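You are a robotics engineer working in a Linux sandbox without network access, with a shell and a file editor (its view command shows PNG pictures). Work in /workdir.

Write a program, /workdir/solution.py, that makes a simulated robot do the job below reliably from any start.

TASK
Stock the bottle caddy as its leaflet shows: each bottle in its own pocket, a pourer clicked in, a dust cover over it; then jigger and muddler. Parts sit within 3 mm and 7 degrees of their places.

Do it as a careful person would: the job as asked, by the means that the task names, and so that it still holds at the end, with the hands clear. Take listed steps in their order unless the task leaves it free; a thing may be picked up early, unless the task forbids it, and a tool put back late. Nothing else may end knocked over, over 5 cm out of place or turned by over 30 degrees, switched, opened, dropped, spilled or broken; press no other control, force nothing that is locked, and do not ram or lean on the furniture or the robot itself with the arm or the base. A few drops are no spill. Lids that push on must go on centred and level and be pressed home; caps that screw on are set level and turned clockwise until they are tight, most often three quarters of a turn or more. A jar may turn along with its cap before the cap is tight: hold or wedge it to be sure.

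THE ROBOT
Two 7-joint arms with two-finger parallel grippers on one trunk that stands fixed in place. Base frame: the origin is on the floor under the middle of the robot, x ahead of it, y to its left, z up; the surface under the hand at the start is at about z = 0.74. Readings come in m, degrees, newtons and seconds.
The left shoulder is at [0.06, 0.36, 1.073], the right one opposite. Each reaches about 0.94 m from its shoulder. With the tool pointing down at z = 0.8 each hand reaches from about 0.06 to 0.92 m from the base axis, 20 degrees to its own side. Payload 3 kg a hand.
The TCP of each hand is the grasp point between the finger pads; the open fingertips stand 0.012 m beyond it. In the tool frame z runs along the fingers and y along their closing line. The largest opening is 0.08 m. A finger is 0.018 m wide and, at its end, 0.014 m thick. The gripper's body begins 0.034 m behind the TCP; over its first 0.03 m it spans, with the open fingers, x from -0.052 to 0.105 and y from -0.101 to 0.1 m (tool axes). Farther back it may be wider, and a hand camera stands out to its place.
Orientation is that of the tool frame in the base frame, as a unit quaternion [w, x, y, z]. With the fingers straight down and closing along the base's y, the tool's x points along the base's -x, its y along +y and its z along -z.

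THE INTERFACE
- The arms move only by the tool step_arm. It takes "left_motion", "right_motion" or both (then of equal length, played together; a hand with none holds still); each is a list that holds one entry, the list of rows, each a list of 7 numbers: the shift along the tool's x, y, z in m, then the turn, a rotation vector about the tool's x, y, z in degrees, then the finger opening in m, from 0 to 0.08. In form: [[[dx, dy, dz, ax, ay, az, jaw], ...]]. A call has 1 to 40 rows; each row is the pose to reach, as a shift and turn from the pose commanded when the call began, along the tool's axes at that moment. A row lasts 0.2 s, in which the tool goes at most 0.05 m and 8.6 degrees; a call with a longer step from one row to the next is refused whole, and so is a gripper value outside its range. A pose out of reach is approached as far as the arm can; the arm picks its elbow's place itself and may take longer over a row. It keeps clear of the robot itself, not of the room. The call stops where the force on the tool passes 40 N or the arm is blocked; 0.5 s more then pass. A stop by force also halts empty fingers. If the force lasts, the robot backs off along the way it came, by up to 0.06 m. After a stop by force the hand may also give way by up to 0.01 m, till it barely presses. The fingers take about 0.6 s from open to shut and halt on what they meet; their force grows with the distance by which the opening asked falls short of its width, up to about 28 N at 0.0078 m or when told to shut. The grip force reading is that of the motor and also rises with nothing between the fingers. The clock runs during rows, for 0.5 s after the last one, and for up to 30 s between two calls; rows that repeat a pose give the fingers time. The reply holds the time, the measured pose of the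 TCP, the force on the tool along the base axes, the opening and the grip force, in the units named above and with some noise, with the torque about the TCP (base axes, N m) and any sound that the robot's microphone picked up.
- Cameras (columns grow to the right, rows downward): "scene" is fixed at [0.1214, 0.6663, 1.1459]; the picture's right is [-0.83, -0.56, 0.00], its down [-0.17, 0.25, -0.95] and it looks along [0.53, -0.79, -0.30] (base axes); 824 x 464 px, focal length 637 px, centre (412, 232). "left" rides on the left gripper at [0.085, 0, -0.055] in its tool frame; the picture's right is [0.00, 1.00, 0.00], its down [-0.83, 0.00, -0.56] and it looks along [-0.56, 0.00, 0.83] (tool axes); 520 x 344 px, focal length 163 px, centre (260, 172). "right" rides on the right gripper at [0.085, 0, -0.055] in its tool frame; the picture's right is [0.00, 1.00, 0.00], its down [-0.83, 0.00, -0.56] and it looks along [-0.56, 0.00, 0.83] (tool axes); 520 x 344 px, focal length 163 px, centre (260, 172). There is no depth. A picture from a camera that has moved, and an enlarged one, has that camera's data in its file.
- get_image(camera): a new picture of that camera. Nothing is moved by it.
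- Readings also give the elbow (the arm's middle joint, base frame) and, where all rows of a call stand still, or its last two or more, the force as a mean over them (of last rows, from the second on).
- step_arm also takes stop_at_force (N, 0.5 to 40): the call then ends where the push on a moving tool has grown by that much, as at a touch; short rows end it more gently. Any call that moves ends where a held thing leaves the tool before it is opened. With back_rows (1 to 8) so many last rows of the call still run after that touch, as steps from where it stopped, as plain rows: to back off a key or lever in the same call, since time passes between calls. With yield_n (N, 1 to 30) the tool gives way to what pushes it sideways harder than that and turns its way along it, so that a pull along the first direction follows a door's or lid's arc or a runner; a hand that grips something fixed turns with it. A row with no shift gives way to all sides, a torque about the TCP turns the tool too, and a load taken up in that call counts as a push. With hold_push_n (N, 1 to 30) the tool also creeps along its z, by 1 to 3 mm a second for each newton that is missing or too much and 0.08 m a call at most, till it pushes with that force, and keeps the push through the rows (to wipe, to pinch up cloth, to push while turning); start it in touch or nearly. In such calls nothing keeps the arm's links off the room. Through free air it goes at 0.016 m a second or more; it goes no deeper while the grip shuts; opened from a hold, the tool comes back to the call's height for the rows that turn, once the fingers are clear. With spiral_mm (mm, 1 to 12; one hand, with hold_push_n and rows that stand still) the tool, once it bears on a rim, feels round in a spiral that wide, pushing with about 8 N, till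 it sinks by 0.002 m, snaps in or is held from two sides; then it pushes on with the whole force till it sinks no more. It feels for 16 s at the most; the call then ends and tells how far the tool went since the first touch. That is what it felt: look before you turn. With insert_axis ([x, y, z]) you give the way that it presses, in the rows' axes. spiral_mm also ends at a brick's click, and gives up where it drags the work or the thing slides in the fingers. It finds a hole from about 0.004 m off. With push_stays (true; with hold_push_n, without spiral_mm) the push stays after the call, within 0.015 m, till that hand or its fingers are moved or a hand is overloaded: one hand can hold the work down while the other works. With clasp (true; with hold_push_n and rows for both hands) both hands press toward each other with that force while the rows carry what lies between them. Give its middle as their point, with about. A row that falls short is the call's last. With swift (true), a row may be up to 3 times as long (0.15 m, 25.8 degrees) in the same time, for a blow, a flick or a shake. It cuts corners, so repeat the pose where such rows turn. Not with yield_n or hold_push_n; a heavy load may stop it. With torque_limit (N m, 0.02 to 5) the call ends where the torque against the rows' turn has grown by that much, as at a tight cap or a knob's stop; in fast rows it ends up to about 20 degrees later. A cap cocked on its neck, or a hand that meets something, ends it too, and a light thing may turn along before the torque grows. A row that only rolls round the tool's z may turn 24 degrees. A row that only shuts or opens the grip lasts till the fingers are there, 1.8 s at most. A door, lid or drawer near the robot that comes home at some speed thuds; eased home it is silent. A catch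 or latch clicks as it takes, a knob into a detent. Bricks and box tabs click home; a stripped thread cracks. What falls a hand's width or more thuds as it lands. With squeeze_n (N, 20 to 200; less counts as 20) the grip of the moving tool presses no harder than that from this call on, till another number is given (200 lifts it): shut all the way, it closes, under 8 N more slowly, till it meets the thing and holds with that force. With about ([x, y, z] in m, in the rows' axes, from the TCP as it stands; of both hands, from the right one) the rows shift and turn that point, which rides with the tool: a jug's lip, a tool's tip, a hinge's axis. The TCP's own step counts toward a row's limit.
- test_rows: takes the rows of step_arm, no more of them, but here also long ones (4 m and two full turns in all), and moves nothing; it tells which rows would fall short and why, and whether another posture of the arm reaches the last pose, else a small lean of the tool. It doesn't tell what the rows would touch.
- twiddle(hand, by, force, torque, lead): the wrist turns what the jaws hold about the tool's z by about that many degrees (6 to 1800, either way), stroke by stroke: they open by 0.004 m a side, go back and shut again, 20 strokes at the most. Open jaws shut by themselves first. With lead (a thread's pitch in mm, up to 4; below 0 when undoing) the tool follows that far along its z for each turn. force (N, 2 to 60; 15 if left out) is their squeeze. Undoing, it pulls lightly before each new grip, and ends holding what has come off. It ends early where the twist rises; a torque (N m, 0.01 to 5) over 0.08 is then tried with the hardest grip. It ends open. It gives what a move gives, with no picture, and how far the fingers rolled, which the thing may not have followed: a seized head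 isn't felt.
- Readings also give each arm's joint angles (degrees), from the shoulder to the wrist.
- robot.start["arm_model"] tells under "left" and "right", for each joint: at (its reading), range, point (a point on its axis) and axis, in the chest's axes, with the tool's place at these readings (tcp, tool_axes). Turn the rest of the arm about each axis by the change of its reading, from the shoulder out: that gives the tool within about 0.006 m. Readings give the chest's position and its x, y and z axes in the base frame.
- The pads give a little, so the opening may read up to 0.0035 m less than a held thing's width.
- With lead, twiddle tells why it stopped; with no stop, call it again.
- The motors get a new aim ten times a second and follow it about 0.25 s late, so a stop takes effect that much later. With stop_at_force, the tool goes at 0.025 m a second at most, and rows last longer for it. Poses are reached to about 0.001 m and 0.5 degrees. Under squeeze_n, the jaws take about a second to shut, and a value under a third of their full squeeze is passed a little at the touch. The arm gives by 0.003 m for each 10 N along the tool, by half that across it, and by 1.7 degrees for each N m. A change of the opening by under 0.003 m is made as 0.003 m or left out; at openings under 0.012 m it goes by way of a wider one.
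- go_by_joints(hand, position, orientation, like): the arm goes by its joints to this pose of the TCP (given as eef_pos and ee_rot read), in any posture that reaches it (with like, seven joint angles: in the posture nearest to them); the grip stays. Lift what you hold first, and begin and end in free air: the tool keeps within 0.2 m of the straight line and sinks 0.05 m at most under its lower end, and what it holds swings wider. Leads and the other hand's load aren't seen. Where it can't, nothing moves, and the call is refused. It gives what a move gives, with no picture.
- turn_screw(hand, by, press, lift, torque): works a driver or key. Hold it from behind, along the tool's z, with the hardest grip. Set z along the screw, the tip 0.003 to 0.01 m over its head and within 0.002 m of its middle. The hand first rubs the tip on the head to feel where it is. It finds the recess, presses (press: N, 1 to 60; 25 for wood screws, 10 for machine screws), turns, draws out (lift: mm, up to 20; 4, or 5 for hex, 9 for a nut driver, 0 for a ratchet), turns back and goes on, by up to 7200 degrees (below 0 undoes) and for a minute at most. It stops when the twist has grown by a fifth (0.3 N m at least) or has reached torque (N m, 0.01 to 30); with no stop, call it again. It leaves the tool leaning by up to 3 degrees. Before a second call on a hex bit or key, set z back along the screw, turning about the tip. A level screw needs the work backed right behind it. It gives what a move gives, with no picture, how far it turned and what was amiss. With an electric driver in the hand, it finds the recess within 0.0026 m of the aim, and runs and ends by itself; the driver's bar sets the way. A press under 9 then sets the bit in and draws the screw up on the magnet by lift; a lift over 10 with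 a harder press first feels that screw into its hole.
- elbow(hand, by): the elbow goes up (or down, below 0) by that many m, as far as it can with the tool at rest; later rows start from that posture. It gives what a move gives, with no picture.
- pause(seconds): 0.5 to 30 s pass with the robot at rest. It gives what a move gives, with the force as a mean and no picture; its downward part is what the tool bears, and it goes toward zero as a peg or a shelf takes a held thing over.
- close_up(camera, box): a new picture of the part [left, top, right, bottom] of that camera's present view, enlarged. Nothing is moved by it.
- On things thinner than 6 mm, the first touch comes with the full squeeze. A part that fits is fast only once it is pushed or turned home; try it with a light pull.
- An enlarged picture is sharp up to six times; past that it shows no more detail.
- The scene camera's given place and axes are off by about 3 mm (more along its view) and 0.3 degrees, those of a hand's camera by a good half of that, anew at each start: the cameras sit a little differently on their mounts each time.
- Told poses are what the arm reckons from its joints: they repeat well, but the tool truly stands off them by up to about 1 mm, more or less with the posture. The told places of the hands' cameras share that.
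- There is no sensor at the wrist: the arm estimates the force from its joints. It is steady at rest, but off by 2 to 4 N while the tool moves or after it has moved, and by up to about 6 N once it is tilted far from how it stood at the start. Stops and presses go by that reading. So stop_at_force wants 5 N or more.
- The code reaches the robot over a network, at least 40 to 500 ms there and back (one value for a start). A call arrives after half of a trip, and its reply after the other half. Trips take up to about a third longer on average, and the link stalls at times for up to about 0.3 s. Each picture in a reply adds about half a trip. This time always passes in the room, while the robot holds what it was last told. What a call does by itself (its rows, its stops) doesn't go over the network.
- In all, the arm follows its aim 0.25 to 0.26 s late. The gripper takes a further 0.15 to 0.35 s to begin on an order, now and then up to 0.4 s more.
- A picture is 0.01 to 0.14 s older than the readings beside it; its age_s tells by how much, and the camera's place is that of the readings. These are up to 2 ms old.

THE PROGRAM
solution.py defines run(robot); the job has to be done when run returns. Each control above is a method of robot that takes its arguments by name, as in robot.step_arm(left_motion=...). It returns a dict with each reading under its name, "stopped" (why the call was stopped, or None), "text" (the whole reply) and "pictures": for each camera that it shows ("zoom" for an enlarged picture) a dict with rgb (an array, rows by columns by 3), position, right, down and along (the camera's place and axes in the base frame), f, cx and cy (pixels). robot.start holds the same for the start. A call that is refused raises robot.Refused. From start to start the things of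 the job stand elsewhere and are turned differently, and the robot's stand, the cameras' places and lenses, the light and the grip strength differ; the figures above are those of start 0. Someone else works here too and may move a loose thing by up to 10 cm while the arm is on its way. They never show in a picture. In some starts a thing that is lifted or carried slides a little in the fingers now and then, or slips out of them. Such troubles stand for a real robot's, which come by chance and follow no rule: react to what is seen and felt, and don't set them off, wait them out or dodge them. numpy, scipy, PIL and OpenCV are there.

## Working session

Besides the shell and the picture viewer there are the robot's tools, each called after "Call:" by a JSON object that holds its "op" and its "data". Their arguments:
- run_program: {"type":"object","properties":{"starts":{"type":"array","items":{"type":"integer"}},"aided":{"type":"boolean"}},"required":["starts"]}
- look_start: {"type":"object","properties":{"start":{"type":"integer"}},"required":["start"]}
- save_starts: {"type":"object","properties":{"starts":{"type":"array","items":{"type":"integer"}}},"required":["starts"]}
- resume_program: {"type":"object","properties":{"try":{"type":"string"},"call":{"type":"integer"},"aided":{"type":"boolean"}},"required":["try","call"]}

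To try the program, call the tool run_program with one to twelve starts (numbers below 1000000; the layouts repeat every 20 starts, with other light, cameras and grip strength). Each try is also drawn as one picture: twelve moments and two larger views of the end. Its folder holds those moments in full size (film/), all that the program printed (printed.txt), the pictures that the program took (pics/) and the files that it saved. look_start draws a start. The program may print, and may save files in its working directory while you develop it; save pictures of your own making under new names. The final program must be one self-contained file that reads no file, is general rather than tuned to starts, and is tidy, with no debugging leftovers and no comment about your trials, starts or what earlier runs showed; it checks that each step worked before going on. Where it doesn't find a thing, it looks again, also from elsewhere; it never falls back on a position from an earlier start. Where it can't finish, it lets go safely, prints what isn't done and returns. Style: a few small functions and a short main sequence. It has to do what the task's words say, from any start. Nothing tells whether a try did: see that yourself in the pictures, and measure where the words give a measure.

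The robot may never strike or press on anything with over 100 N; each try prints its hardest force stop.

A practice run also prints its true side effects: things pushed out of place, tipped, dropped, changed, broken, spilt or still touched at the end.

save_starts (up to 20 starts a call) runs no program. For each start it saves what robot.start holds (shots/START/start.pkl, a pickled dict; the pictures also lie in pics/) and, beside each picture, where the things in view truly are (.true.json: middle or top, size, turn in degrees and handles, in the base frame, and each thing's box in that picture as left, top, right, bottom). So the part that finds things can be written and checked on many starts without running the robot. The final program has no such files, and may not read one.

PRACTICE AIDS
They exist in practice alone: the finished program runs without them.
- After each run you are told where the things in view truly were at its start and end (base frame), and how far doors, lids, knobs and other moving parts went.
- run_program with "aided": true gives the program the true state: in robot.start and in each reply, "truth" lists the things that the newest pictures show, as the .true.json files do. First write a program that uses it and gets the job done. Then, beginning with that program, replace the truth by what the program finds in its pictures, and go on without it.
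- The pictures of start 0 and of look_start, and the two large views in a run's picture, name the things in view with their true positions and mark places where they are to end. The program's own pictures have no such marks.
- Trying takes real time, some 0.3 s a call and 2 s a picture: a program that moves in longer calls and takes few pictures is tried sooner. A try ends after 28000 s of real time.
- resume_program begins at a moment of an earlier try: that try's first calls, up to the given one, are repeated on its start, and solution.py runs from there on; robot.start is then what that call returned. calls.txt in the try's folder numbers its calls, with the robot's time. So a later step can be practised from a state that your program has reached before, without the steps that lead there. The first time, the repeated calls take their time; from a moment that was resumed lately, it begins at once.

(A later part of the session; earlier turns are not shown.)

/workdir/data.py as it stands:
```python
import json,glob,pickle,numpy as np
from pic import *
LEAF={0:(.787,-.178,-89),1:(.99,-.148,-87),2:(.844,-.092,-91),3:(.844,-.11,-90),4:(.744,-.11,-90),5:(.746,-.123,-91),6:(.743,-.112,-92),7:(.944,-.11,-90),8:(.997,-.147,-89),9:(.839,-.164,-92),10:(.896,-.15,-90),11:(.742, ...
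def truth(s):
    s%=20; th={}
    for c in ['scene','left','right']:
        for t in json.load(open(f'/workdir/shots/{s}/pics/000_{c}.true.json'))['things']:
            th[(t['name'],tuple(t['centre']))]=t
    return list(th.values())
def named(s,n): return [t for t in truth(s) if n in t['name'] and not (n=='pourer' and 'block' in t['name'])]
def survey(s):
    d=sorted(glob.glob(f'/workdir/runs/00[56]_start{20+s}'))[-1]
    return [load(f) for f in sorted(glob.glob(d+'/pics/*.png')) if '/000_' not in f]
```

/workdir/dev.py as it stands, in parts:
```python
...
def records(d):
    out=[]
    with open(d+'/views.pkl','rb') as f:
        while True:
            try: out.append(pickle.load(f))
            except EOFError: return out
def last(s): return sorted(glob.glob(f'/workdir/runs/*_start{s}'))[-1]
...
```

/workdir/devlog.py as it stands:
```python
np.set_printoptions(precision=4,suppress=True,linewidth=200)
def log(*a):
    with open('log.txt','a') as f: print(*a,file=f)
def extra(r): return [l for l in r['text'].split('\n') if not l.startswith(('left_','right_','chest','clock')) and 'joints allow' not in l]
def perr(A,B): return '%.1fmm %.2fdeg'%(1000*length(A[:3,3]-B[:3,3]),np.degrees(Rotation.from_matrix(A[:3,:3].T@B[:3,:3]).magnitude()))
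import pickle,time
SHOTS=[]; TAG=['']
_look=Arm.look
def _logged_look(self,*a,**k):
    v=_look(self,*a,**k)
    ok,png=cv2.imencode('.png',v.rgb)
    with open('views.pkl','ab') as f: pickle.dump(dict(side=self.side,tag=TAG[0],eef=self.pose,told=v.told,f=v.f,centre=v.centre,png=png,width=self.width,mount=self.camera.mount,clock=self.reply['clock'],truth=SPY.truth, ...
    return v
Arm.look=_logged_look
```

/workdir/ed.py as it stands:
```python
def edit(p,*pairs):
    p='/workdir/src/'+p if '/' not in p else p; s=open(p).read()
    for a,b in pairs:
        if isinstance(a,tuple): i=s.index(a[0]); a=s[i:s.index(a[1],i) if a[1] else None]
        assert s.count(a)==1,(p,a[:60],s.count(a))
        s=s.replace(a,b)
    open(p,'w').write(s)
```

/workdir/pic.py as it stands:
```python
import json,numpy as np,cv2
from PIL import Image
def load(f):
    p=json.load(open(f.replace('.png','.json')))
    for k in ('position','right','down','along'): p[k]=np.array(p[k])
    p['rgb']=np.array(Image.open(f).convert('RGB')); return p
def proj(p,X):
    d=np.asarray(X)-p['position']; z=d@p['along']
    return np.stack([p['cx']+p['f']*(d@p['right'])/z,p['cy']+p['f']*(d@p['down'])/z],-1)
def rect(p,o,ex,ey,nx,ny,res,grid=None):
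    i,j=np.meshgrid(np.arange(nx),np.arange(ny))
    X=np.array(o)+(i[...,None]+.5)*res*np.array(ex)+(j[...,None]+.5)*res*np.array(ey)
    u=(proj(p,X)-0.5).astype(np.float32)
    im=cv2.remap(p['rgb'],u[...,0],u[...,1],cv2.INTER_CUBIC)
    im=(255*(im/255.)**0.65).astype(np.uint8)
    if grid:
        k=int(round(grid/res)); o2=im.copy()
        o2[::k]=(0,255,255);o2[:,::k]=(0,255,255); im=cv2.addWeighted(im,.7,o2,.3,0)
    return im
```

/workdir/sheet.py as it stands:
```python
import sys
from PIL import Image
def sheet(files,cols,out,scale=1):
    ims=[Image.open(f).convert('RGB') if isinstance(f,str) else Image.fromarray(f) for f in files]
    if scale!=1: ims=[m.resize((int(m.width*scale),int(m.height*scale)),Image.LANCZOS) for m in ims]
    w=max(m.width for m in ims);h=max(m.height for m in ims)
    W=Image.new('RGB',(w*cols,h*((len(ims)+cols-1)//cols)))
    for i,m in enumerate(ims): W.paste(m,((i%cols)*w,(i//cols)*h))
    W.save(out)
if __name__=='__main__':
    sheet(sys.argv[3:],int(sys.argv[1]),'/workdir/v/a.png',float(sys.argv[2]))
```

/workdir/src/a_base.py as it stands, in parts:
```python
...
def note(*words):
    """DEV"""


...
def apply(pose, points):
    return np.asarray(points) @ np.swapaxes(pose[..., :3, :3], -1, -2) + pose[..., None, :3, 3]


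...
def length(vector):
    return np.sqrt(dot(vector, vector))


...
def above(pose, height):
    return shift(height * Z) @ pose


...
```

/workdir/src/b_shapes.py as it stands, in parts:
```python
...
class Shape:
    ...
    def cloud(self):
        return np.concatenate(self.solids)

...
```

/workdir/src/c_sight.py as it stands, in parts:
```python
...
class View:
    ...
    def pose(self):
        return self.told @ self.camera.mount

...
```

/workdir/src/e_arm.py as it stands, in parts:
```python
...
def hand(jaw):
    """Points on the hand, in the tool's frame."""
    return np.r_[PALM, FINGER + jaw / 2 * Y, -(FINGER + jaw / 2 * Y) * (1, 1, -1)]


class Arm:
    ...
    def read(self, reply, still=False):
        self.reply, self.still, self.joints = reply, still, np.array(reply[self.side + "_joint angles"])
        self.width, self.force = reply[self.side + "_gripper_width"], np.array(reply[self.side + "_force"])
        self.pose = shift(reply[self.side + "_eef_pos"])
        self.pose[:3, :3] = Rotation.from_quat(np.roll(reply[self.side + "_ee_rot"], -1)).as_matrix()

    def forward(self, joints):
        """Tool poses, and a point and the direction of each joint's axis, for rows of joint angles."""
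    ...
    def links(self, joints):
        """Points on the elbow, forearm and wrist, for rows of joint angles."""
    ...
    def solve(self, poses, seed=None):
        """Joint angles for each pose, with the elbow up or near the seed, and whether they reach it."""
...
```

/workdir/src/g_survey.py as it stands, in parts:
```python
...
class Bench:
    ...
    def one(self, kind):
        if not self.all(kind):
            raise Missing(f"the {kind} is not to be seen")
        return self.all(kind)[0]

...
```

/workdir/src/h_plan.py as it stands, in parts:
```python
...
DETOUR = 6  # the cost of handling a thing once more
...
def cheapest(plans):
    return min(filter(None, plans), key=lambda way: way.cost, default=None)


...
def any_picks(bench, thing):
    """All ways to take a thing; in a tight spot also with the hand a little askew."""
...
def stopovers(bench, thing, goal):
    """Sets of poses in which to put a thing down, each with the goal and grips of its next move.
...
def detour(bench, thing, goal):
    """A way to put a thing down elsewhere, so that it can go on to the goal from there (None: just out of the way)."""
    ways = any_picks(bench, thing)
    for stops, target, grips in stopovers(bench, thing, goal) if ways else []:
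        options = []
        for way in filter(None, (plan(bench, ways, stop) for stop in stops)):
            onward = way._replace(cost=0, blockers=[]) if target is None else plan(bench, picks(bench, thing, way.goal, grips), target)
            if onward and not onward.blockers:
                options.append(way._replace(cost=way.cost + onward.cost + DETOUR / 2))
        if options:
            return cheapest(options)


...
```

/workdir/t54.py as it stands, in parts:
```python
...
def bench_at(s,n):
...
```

```bash
cd /workdir; cut -c1-200 runs/046_start341/log.txt | tail -42; cat runs/046_start341/printed.txt | tail -5; cat mock.py | head -120; tail -c 600 o1.txt; echo; tail -c 900 o2.txt
```

```text
  see caddy 0.18 [ 0.794 -0.165] MB 182
  see leaflet 0.32 [ 0.898 -0.156] MB 182
  see other leaflet 0.36 [0.901 0.553] MB 182
  see table 0.37 [ 0.55  -0.581] MB 182
  see table 0.44 [ 0.551 -0.579] MB 309
  see block 0.34 [ 0.791 -0.437] MB 352
  see cover 0.51 0.47 0.46 0.4 MB 352
  see banana 0.21 MB 352
  see curacao 0.26 MB 352
  see cacao 0.39 MB 352
  see jigger 0.32 MB 352
  see muddler 0.34 MB 352
  see pourer 0.22 0.22 0.19 0.16 MB 545
  see rum 0.22 MB 545
#83 t84 SHIFT>0.79,0.16 muddler [ 0.851 -0.435] right cost16.7 w22 tilt45
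   sink 0.00315
    spot 0.43 e[0.5 -0.5 0.5] tilt0.0/0
    closed 19.9/22
    draw in
  MOVED 102 banana liqueur bottle [0.597 0.129 0.82 ] by 2 tilt 1
  MOVED 104 banana liqueur bottle [0.599 0.13  0.821] by 2 tilt 3
    lower 6.0 F [ 2.  2. -2.] stop
  MOVED 106 beech muddler [0.79  0.162 0.808] by 600 tilt 0
    spot 0.51 e[-0.1 0.0 -0.5] tilt0.0/0
#111 t167 SHIFT>0.57,-0.10 pourer [ 0.907 -0.426] right cost19.1 w19 tilt22
   sink 0.00315
    spot 0.25 e[-1.6 -1.5 0.6] tilt90.0/90 yaw-159/-158
  MOVED 125 pourer [ 0.942 -0.414  0.753] by 2 tilt 89
    closed 16.0/19
    draw in
  MOVED 135 pourer [ 0.616 -0.077  0.752] by 18 tilt 90
    spot 0.08 e[-2.6 -11.0 -1.3] tilt106.0/90 yaw-173/83
  see pourer 0.24 MB 545
DONE
END calls 153 clock 250.7 real 371 MB 545
"""python3 mock.py [layouts] : runs the whole program on a kinematic mock, perception stubbed"""
import sys,glob,os
for f in sorted(glob.glob(os.environ.get('SRC','/workdir/src')+'/[a-z]_*.py'))+['devlog.py','devrun.py']: exec(compile(open(f).read(),f,'exec'))
Arm.look=_look
VERBOSE=len(sys.argv)>2; LINES=[]
def log(*a):
    LINES.append(' '.join(map(str,a)))
    if VERBOSE: print(*a,flush=True)
def swinglog(a,q):
    T=a.forward(np.linspace(a.joints,q,30))[0][:,:3,3]; u=unit(T[-1]-T[0]); d=T-T[0]
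    if VERBOSE: print('     swing',a.side[0],(q-a.joints).round(0),'off %.2f sink %.2f'%(length(d-np.outer(d@u,u)).max(),min(T[0,2],T[-1,2])-T[:,2].min()),T[-1].round(2))
class Mock:
    class Refused(Exception): pass
    def __init__(s,n):
        s.start=pickle.load(open(f'/workdir/shots/{n}/start.pkl','rb')); s.state=dict(s.start); s.arms={k:Arm(s,k) for k in('left','right')}; s.snap=False
    def reply(s,text=''):
        for k,a in s.arms.items():
            s.state.update({k+'_eef_pos':a.pose[:3,3],k+'_ee_rot':np.roll(Rotation.from_matrix(a.pose[:3,:3]).as_quat(),1),k+'_joint angles':a.joints,k+'_gripper_width':a.width})
        return {**s.state,'stopped':None,'text':text}
    def go_by_joints(s,hand,position,orientation,like):
        a=s.arms[hand]; swinglog(a,np.array(like)); a.pose=shift(position); a.pose[:3,:3]=Rotation.from_quat(np.roll(orientation,-1)).as_matrix(); a.joints=np.array(like); return s.reply()
    def step_arm(s,**k):
        side='left' if 'left_motion' in k else 'right'; a=s.arms[side]; rows=np.array(k[side+'_motion'][0]); P=a.pose
        d=np.diff(np.r_[np.zeros((1,7)),rows],axis=0); assert len(rows)<=40 and length(d[:,:3]).max()<=.05 and length(d[:,3:6]).max()<=8.6
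        for r in (rows[len(rows)//2],rows[-1]):
            a.pose=P@shift(r[:3])@turn(r[3:6],1); q,ok=a.solve(a.pose[None],a.joints); a.joints=q[0]
        if not ok[0] and k.get('stop_at_force',0)<30: log('SHORT',side,a.pose[:3,3].round(3),q[0].round(0))
        a.width=rows[-1,6] or WIDTH[0]
        if k.get('stop_at_force',0)>30: return s.reply('heard: snap')
        return s.reply()
    def pause(s,seconds): return s.reply()
    def pic(s,camera):
        T=s.arms[camera].pose@s.arms[camera].lens.told
        return dict(rgb=np.random.randint(0,255,(34,52,3),np.uint8),f=16,cx=26,cy=17,right=T[:3,0],down=T[:3,1],along=T[:3,2],position=T[:3,3])
    def get_image(s,camera): return {'pictures':{camera:s.pic(camera)}}
    def close_up(s,camera,box): return {'pictures':{'zoom':s.pic(camera)}}
WIDTH=[0]; _close=close_on
def close_on(arm,pose,grip,*a): WIDTH[0]=grip.width; return _close(arm,pose,grip,*a)
def fit(shape,pose,*a,**k): return pose
def score(*a): return .2
def likeness(*a): return .2
def likeliest(shape,poses,*a): poses=poses.reshape(-1,4,4); return poses[len(poses)//2][None]
def search(shape,poses,views,*a,**k): poses=poses.reshape(-1,4,4); return [(.2,poses[len(poses)//2])]
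def agreement(e,shape,poses,views): return np.ones(len(poses))
def empty_hands(b):
    if b.in_doubt and b.things: raise KeyboardInterrupt
def survey(b):
    b.in_doubt=False; b.things=[Thing(k,P) for k,P in pickle.load(open(f'v/things{N}.pkl','rb'))]; b.arms[0].set_berth(max(b.corner[1]+.17,-.5))
_see=see_spout; _work=work_spout; RNG=np.random.default_rng(1)
def see_spout(b,spout,bottle):
    _see(b,spout,bottle); spout.err=getattr(spout,'err',RNG.uniform(-180,180))
    spout.pose=shift(spout.pose[:3,3])@turn(Z,np.degrees(np.arctan2(*b.one('caddy').pose[1::-1,0]))-90-spout.err); return spout.err
_pinch=plan_pinch
def plan_pinch(b,spout,w): o=_pinch(b,spout,w); spout.err-=o[-1]; return o
if 'HOOK' in os.environ: exec(open(os.environ['HOOK']).read())
for N in eval(sys.argv[1]):
    LINES.clear(); out=''
    try: run(Mock(N))
    except KeyboardInterrupt: pass
    for l in LINES:
        w=l.split()
        if l[0]=='#': out+=(' '+w[3][:2] if w[2]=='STOCK' else ' (%s%s%s)'%(w[3][:3],w[-2],w[2][5:]))+w[-4][0].upper()+w[-3][4:-2]
        elif w[0]=='draw': out+='<%s>'%','.join(w[2:]).replace('.','').strip('[], ') if w[2:] else ''
        elif w[0]=='pinch': out+=',%s%.0f'%(w[1][0],float(w[2]))
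        elif w[0] in('EXC','END','SHORT','trouble'): out+=' '+l[-200:]
    print(N,out,flush=True)
5,0,20>,r0,r0 poR5<45,0,20>,l0,r0 (pouw25>0.61,0.15)R8 poL2,r0,r0 (pouw39>0.64,0.21)R10<128,31,20> poR3,r0,r0 coL1<142,0,40> coR1<80,0,40> coR1<98,0,20> coR3 jiR0<104,0,0> muR0 END calls 637 clock 0.0 real 72 MB 248 END clear [14. 14.]
  slow 6 pourer 66
  slow 6 pourer 41
6  cuR0 baR0<103,0,20> caR0 ruR0 (pouw29>0.48,0.17)R11 poL2,r0,r0 (pouw39>0.56,0.17)R12<78,0,60> poR2,l0,r0 (pouw39>0.49,0.14)R14 poL3,l0,r0 (covw32>0.52,0.17)R5<150,65,100> (pouw39>0.48,0.15)R14<134,10,60> poR3,r0,r0 coL1<77,0,40> coR1 coL1 coR2<51,0,40> jiR0 muR0 END calls 704 clock 0.0 real 230 MB 435 END clear [31. 36.]


  risk 8 3.3 right [ 0.84 -0.13  1.01]
  slow 8 pourer 63
  risk 8 13.0 right [ 0.8  -0.2   1.05]
8  (pouw29>0.68,0.01)R18 baR0<89,0,20> caR0 cuR0<23,0,0> (rumw25>0.83,0.14)L9 ruL1 poR2<59,0,0>,r45,r45 (jigw42>0.79,0.14)L3<143,0,0> poR2<94,0,40>,r45,r30,r30 (pouw39>0.75,0.10)R18<72,25,80> poR4,r15 SHORT right [ 0.841 -0.201  0.991] [ 18.  64.  -9.  34.  -7.  87. -87.],r45,r30 (pouw19++>0.75,0.10)R20 poR4,r15,r15 coR2<21,0,0> coR2<111,0,80> coR1<94,53,60> (mudw22>0.83,0.06)R4 coR4 jiL0 muR1 END calls 797 clock 0.0 real 325 MB 356 END clear [26. 26.]
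  slow 14 pourer 40
  slow 14 pourer 30
14  (pouw25>0.56,-0.07)R8 cuR0<102,0,0> caL0<86,0,80> ruR0 baR0 poR3<59,71,40>,r0,r0 (jigw42>0.45,0.06)R3 poR2,r0,r0 (pouw29>0.56,-0.05)R15 poR3,r0,r0 (pouw39>0.56,-0.05)R19 poR3,r15,r0 coL1<77,0,40> coL1<110,0,20> coL2<44,0,20> coR3 jiL0 muR0 END calls 667 clock 0.0 real 174 MB 356 END clear [19. 29.]
```

```bash
cd /workdir && sed -n '95,110p' runs/046_start341/calls.txt | cut -c1-420; ls runs/046_start341/film; cat t54.py | head -30; cat dev.py | head -60
```

```text
95 134.0 s step_arm
96 137.1 s step_arm
97 138.3 s step_arm
98 140.3 s step_arm
99 143.2 s step_arm
100 145.0 s go_by_joints
101 153.5 s step_arm
102 156.1 s step_arm
103 157.2 s step_arm
104 158.4 s step_arm
105 159.8 s step_arm
106 161.5 s step_arm
107 162.6 s pause
108 162.7 s close_up
109 166.3 s step_arm
110 167.4 s pause
00_0s.png
01_11s.png
02_32s.png
03_43s.png
04_60s.png
05_70s.png
06_116s.png
07_132s.png
08_163s.png
09_194s.png
10_228s.png
11_252s.png
"""t54.py start n : rebuild the bench from the truth at call n, lying things fitted from the views"""
import sys,time; __name__='x'; exec(open('epi.py').read())
def bench_at(s,n):
    R=[r for r in records(last(s)) if r['n']<=n]; b=Bench(FakeRobot(s))
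    b.things=[Thing(k,P) for k,P in pickle.load(open(f'v/things{s%20}.pkl','rb')) if k in('table','leaflet','other leaflet','caddy','block')]
    T=[]
    for r in R[::-1][:60]:
        for t in r['truth']:
            k=KIND.get(t['name'])
            if k in STOCK and t['centre'][2]>.7 and sum(o['name']==t['name'] for o in T)<STOCK[k] and not any(o['name']==t['name'] and length(np.subtract(o['centre'],t['centre']))<.02 for o in T): T.append(t)
    V=[mkview(r) for r in R[-40:]]
    for t in T:
        k=KIND[t['name']]; th=Thing('spout' if k=='pourer' and t['centre'][2]>.9 else k,pose_of(t)); th.stocked=t['centre'][2]>.83; th.t=t; b.things.append(th)
        if 30<t.get('tilt',0)<150:
            L=lying(k,5); L=shift(np.array(t['centre'])-apply(L[0],[SHAPES[k].cloud()[:,2].max()/2*Z])[0])@L
            val,th.pose=search(th.shape,L,V)[0]; print('lying',k,round(val,2),th.middle().round(3),th.pose[:3,2].round(2))
    b.arms[0].set_berth(max(b.corner[1]+.17,-.5)); return b,R
def show(W): return [(round(w.cost,1),w.arm.side[0],round(w.grasp[2,3]*1000),round(angle(w.grasp[:3,2],-Z)),[x.kind for x in w.blockers]) for w in W]
if len(sys.argv)>2:
  for s,n in zip(sys.argv[1::2],sys.argv[2::2]):
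    b,R=bench_at(int(s),int(n)); print(s,'front',b.one('table').pose[:2,3].round(2),'caddy',b.one('caddy').pose[:2,3].round(2))
    for c in [t for t in b.loose() if not t.stands()]:
        W=any_picks(b,c); print(c.kind,len(W),show(W[:14]))
        P=list(itertools.islice(free_places(b,c),8)); print(np.round(P,2)[:,:2].tolist())
        for p in P[:8]:
            w=plan(b,W,shift(p)) if W else None; print('  ',p[:2].round(2),w and show([w]),end='')
        print()
import glob,sys,time
for f in sorted(glob.glob('/workdir/src/[a-y]_*.py')): exec(compile(open(f).read(),f,'exec'))
from data import truth,named,survey,LEAF
from pic import load
from sheet import sheet
np.set_printoptions(precision=4,suppress=True,linewidth=200)
def overlay(view,items,scale=1,crop=None,gamma=.7):
    im=(255*(view.rgb/255.)**gamma).astype(np.uint8)
    im=cv2.resize(im,None,fx=scale,fy=scale,interpolation=cv2.INTER_CUBIC)
    allp=[]
    for shape,pose in items:
        _,px,n,w=[a[0] for a in view.outline(shape,pose[None])]
        for p,nn,ww in zip(px,n,w):
            if ww>0:
                t=nn[::-1]*(1,-1)*min(ww*.2,2)
                a,b=((p-t)*scale-.5)*16,((p+t)*scale-.5)*16
                cv2.line(im,tuple(a.astype(int)),tuple(b.astype(int)),(0,255,0),1,cv2.LINE_AA,4); allp.append(p*scale)
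    if crop:
        if not allp: return np.zeros((crop,crop,3),np.uint8)
        allp=np.array(allp); c=(allp.min(0)+allp.max(0))/2
        im=cv2.getRectSubPix(im,(crop,crop),tuple(map(float,c)))
    return im
KIND={'white rum bottle':'rum','cacao liqueur bottle':'cacao','banana liqueur bottle':'banana','blue curacao bottle':'curacao','dust cover':'cover','brass jigger':'jigger','beech muddler':'muddler','bottle caddy':'caddy','pourer drying block':'block','pourer':'pourer','caddy leaflet':'leaflet'}
def true_things(s):
    out=[]
    for t in truth(s):
        k=KIND.get(t['name'])
        if not k: continue
        c=np.array(t['centre'])
        if k in('caddy','block'): P=shift(c[0],c[1],TABLE)@turn(Z,t['yaw']+90)
        elif k=='pourer' or k=='leaflet': P=shift(c)
        else: P=shift(c[0],c[1],TABLE+(.01 if k=='muddler' else 0))
        out.append((k,P))
    return out
def views_of(s):
    cams={'L':Camera(),'R':Camera()}
    return [View(p,cams[h]) for p,h in zip(survey(s),'LRRRLLR')]
import pickle
def load_views(d,cams=None,own=False):
    cams=cams or {'left':Camera(),'right':Camera()}; out=[]
    with open(d+'/views.pkl','rb') as f:
        while True:
            try: r=pickle.load(f)
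            except EOFError: break
            T=r['told'].copy(); T[:3,3]=apply(r['eef'],[(.085,0,-.055)])[0]
            cam=cams[r['side']]
            if own: cam=Camera(); cam.mount=r['mount']; cam.grey=r.get('grey')
            v=View(dict(rgb=cv2.imdecode(r['png'],1),f=r['f'],cx=r['centre'][0],cy=r['centre'][1],right=T[:3,0],down=T[:3,1],along=T[:3,2],position=T[:3,3]),cam)
            v.r=r; v.tag=r['tag']; v.side=r['side']; out.append(v)
    return out
def lying_at(x,y,z,yaw): return shift(x,y,z)@turn(Z,yaw)@turn(Y,90)
class FakeRobot:
    def __init__(self,s): self.start=pickle.load(open(f'/workdir/shots/{s%20}/start.pkl','rb'))
def load_run(d):
    s=int(d.split('start')[-1]); b=Bench(FakeRobot(s))
    th,mounts=pickle.load(open(d+'/bench.pkl','rb'))
    b.things=[Thing(k,P) for k,P in th]
    V=[]
    with open(d+'/views.pkl','rb') as f:
        while True:
```

```bash
cd /workdir && cat > t79.py <<'E'
import sys; sys.argv=sys.argv[:1]
exec(open('t54.py').read())
R=records(last(341))
for r in R:
    if 84<r['n']<112: print(r['n'],r['side'],r['tag'],r['eef'][:3,3].round(3),r['eef'][:3,2].round(2),r['eef'][:3,0].round(2),r.get('joints'))
print(R[0].keys())
b,_=bench_at(341,83)
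r=[r for r in R if r['n']==108][0]
a=b.arms[0]
ban=b.one('banana'); print(ban.pose[:3,3])
for dz in (0,-.06,-.09,-.105):
    P=above(r['eef'],dz); q,ok=a.solve(P[None]); 
    L=a.links(q)[0]; H=apply(P,hand(.02)); C=ban.cloud()
    print(dz,q.round(0),ok,'links',length(L[:,None]-C).min().round(3),'hand',length(H[:,None]-C).min().round(3))
    t,p,ax=a.forward(q); print(p[0,3:].round(3))
E
python3 t79.py
```

```text
91 right plan [ 0.842 -0.433  0.977] [ 0.68 -0.18 -0.71] [-0.69  0.18 -0.7 ] None
94 right lower [ 0.842 -0.433  0.917] [ 0.68 -0.18 -0.71] [-0.69  0.18 -0.7 ] None
108 right lower [0.784 0.158 0.912] [ 0.62  0.35 -0.71] [-0.61 -0.35 -0.71] None
111 right lower [0.784 0.158 0.972] [ 0.62  0.35 -0.71] [-0.61 -0.35 -0.71] None
dict_keys(['side', 'tag', 'eef', 'told', 'f', 'centre', 'png', 'width', 'mount', 'clock', 'truth', 'n', 'load'])
lying pourer 0.23 [ 0.871 -0.531  0.752] [-0.02 -1.    0.  ]
lying pourer 0.18 [ 0.664 -0.504  0.751] [-0.54  0.84  0.  ]
lying pourer 0.13 [ 0.941 -0.413  0.752] [0.9  0.44 0.  ]
lying pourer 0.13 [ 0.685 -0.29   0.751] [0.33 0.94 0.  ]
[0.595 0.128 0.74 ]
0 [[39. 63. -5. 62. -6. 11. 14.]] [ True] links 0.038 hand 0.064
[[ 0.314 -0.167  1.145]
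 [ 0.615  0.038  0.997]
 [ 0.615  0.038  0.997]
 [ 0.722  0.123  0.982]]
-0.06 [[39. 71. -6. 56. -5.  8. 14.]] [ True] links 0.007 hand 0.054
[[ 0.319 -0.163  1.101]
 [ 0.615  0.037  0.937]
 [ 0.615  0.037  0.937]
 [ 0.722  0.123  0.922]]
-0.09 [[39. 75. -6. 52. -5.  8. 15.]] [ True] links 0.003 hand 0.053
[[ 0.321 -0.163  1.074]
 [ 0.615  0.036  0.908]
 [ 0.615  0.036  0.908]
 [ 0.722  0.123  0.892]]
-0.105 [[38. 78. -6. 49. -5.  8. 15.]] [ True] links 0.007 hand 0.053
[[ 0.321 -0.164  1.058]
 [ 0.616  0.036  0.893]
 [ 0.616  0.036  0.893]
 [ 0.722  0.123  0.877]]
```

View /workdir/runs/046_start341/film/08_163s.png

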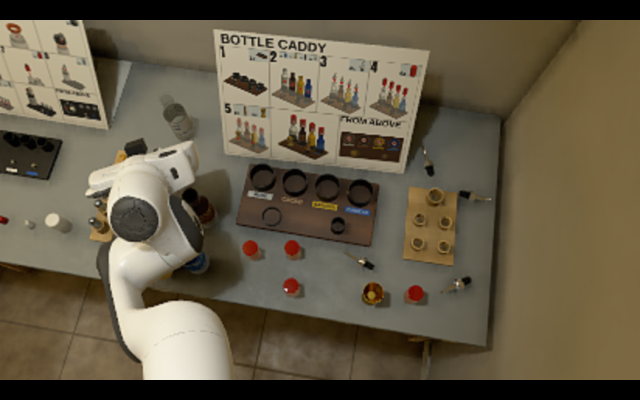

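```bash
cd /workdir && cp -r src v/src_ctx13a && cat > /tmp/e1.py <<'E'
from ed import edit
edit('h_plan.py',('''    ways = any_picks(bench, thing)
    for stops, target, grips in stopovers(bench, thing, goal) if ways else []:
        options = []
''','''    ways, best = any_picks(bench, thing), None
    for count, (stops, target, grips) in enumerate(stopovers(bench, thing, goal) if ways else []):
'''),('''                options.append(way._replace(cost=way.cost + onward.cost + DETOUR / 2))
        if options:
            return cheapest(options)
''','''                best = cheapest([best, way._replace(cost=way.cost + onward.cost + DETOUR / 2)])
        note("detour", count, ways[0].cost, best and best.cost)
        if best and best.cost < ways[0].cost + (2 + count / 2) * DETOUR:
            break
    return best
'''))
E
PYTHONPATH=. python3 /tmp/e1.py; sed -i "s/elif w\[0\] in('EXC','END','SHORT','trouble')/elif w[0] in('EXC','END','SHORT','trouble','detour')/" mock.py
export OMP_NUM_THREADS=1 OPENBLAS_NUM_THREADS=1; (HOOK=hook3.py timeout 560 python3 mock.py "[1]" > o1.txt 2>&1 &) ; HOOK=hook3.py timeout 560 python3 mock.py "[8]" > o2.txt 2>&1; sleep 5; tail -n1 o1.txt o2.txt | tr -s ' '
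```

```text
==> o1.txt <==
1 baR0<63,0,0> cuR0<35,0,0> caR0<27,0,0> ruL1 poR5,r30,r45 poR7<60,37,20>,r45,r15,r30 detour 0 15.6 None detour 1 15.6 None detour 2 15.6 None detour 3 15.6 23.2 detour 0 23.6 None detour 1 23.6 None detour 2 23.6 None detour 3 23.6 31.1 detour 0 0.4 3.8 (mudw22>0.79,0.10)R3 detour 0 6.6 None detour 1 6.6 None detour 2 6.6 None detour 3 6.6 12.4 detour 0 14.7 None detour 1 14.7 None detour 2 14.7 None detour 3 14.7 None detour 4 14.7 22.4 (pouw25>0.70,0.11)R12<0,60,40> poR2<54,0,0>,r0,r15 detour 0 16.4 None detour 1 16.4 None detour 2 16.4 None detour 3 16.4 None detour 4 16.4 22.9 (pouw30>0.64,0.11)R22 poR3,r0,r0 coR2<124,0,20> coR1 coR1<84,0,20> coR1<154,0,20> jiR0<141,0,20> muR0 END calls 682 clock 0.0 real 238 MB 247 END clear [17. 35.]

==> o2.txt <==
8 detour 0 9.3 None detour 1 9.3 None detour 2 9.3 None detour 3 9.3 18.4 (pouw29>0.68,0.01)R18 baR0<89,0,20> caR0 cuR0<23,0,0> detour 0 4.8 9.2 (rumw25>0.83,0.14)L9 ruL1 poR2<59,0,0>,r45,r45 detour 0 5.4 23.8 detour 1 5.4 23.8 detour 2 5.4 23.8 detour 3 5.4 23.8 detour 0 7.1 29.6 detour 1 7.1 29.6 detour 2 7.1 25.8 detour 3 7.1 25.8 detour 0 3.6 11.6 detour 0 0.0 3.0 (jigw42>0.79,0.14)L3<143,0,0> poR2<94,0,40>,r45,r30,r30 detour 0 5.4 None detour 1 5.4 20.1 detour 0 7.1 None detour 1 7.1 18.9 (pouw39>0.75,0.10)R18<72,25,80> poR4,r15 SHORT right [ 0.841 -0.201 0.991] [ 18. 64. -9. 34. -7. 87. -87.],r45,r30 detour 0 5.4 None detour 1 5.4 20.1 (pouw19++>0.75,0.10)R20 poR4,r15,r15 coR2<21,0,0> coR2<111,0,80> coR1<94,53,60> detour 0 11.5 None detour 1 11.5 16.3 detour 0 0.0 4.5 (mudw22>0.83,0.06)R4 coR4 jiL0 muR1 END calls 797 clock 0.0 real 446 MB 347 END clear [26. 26.]
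```

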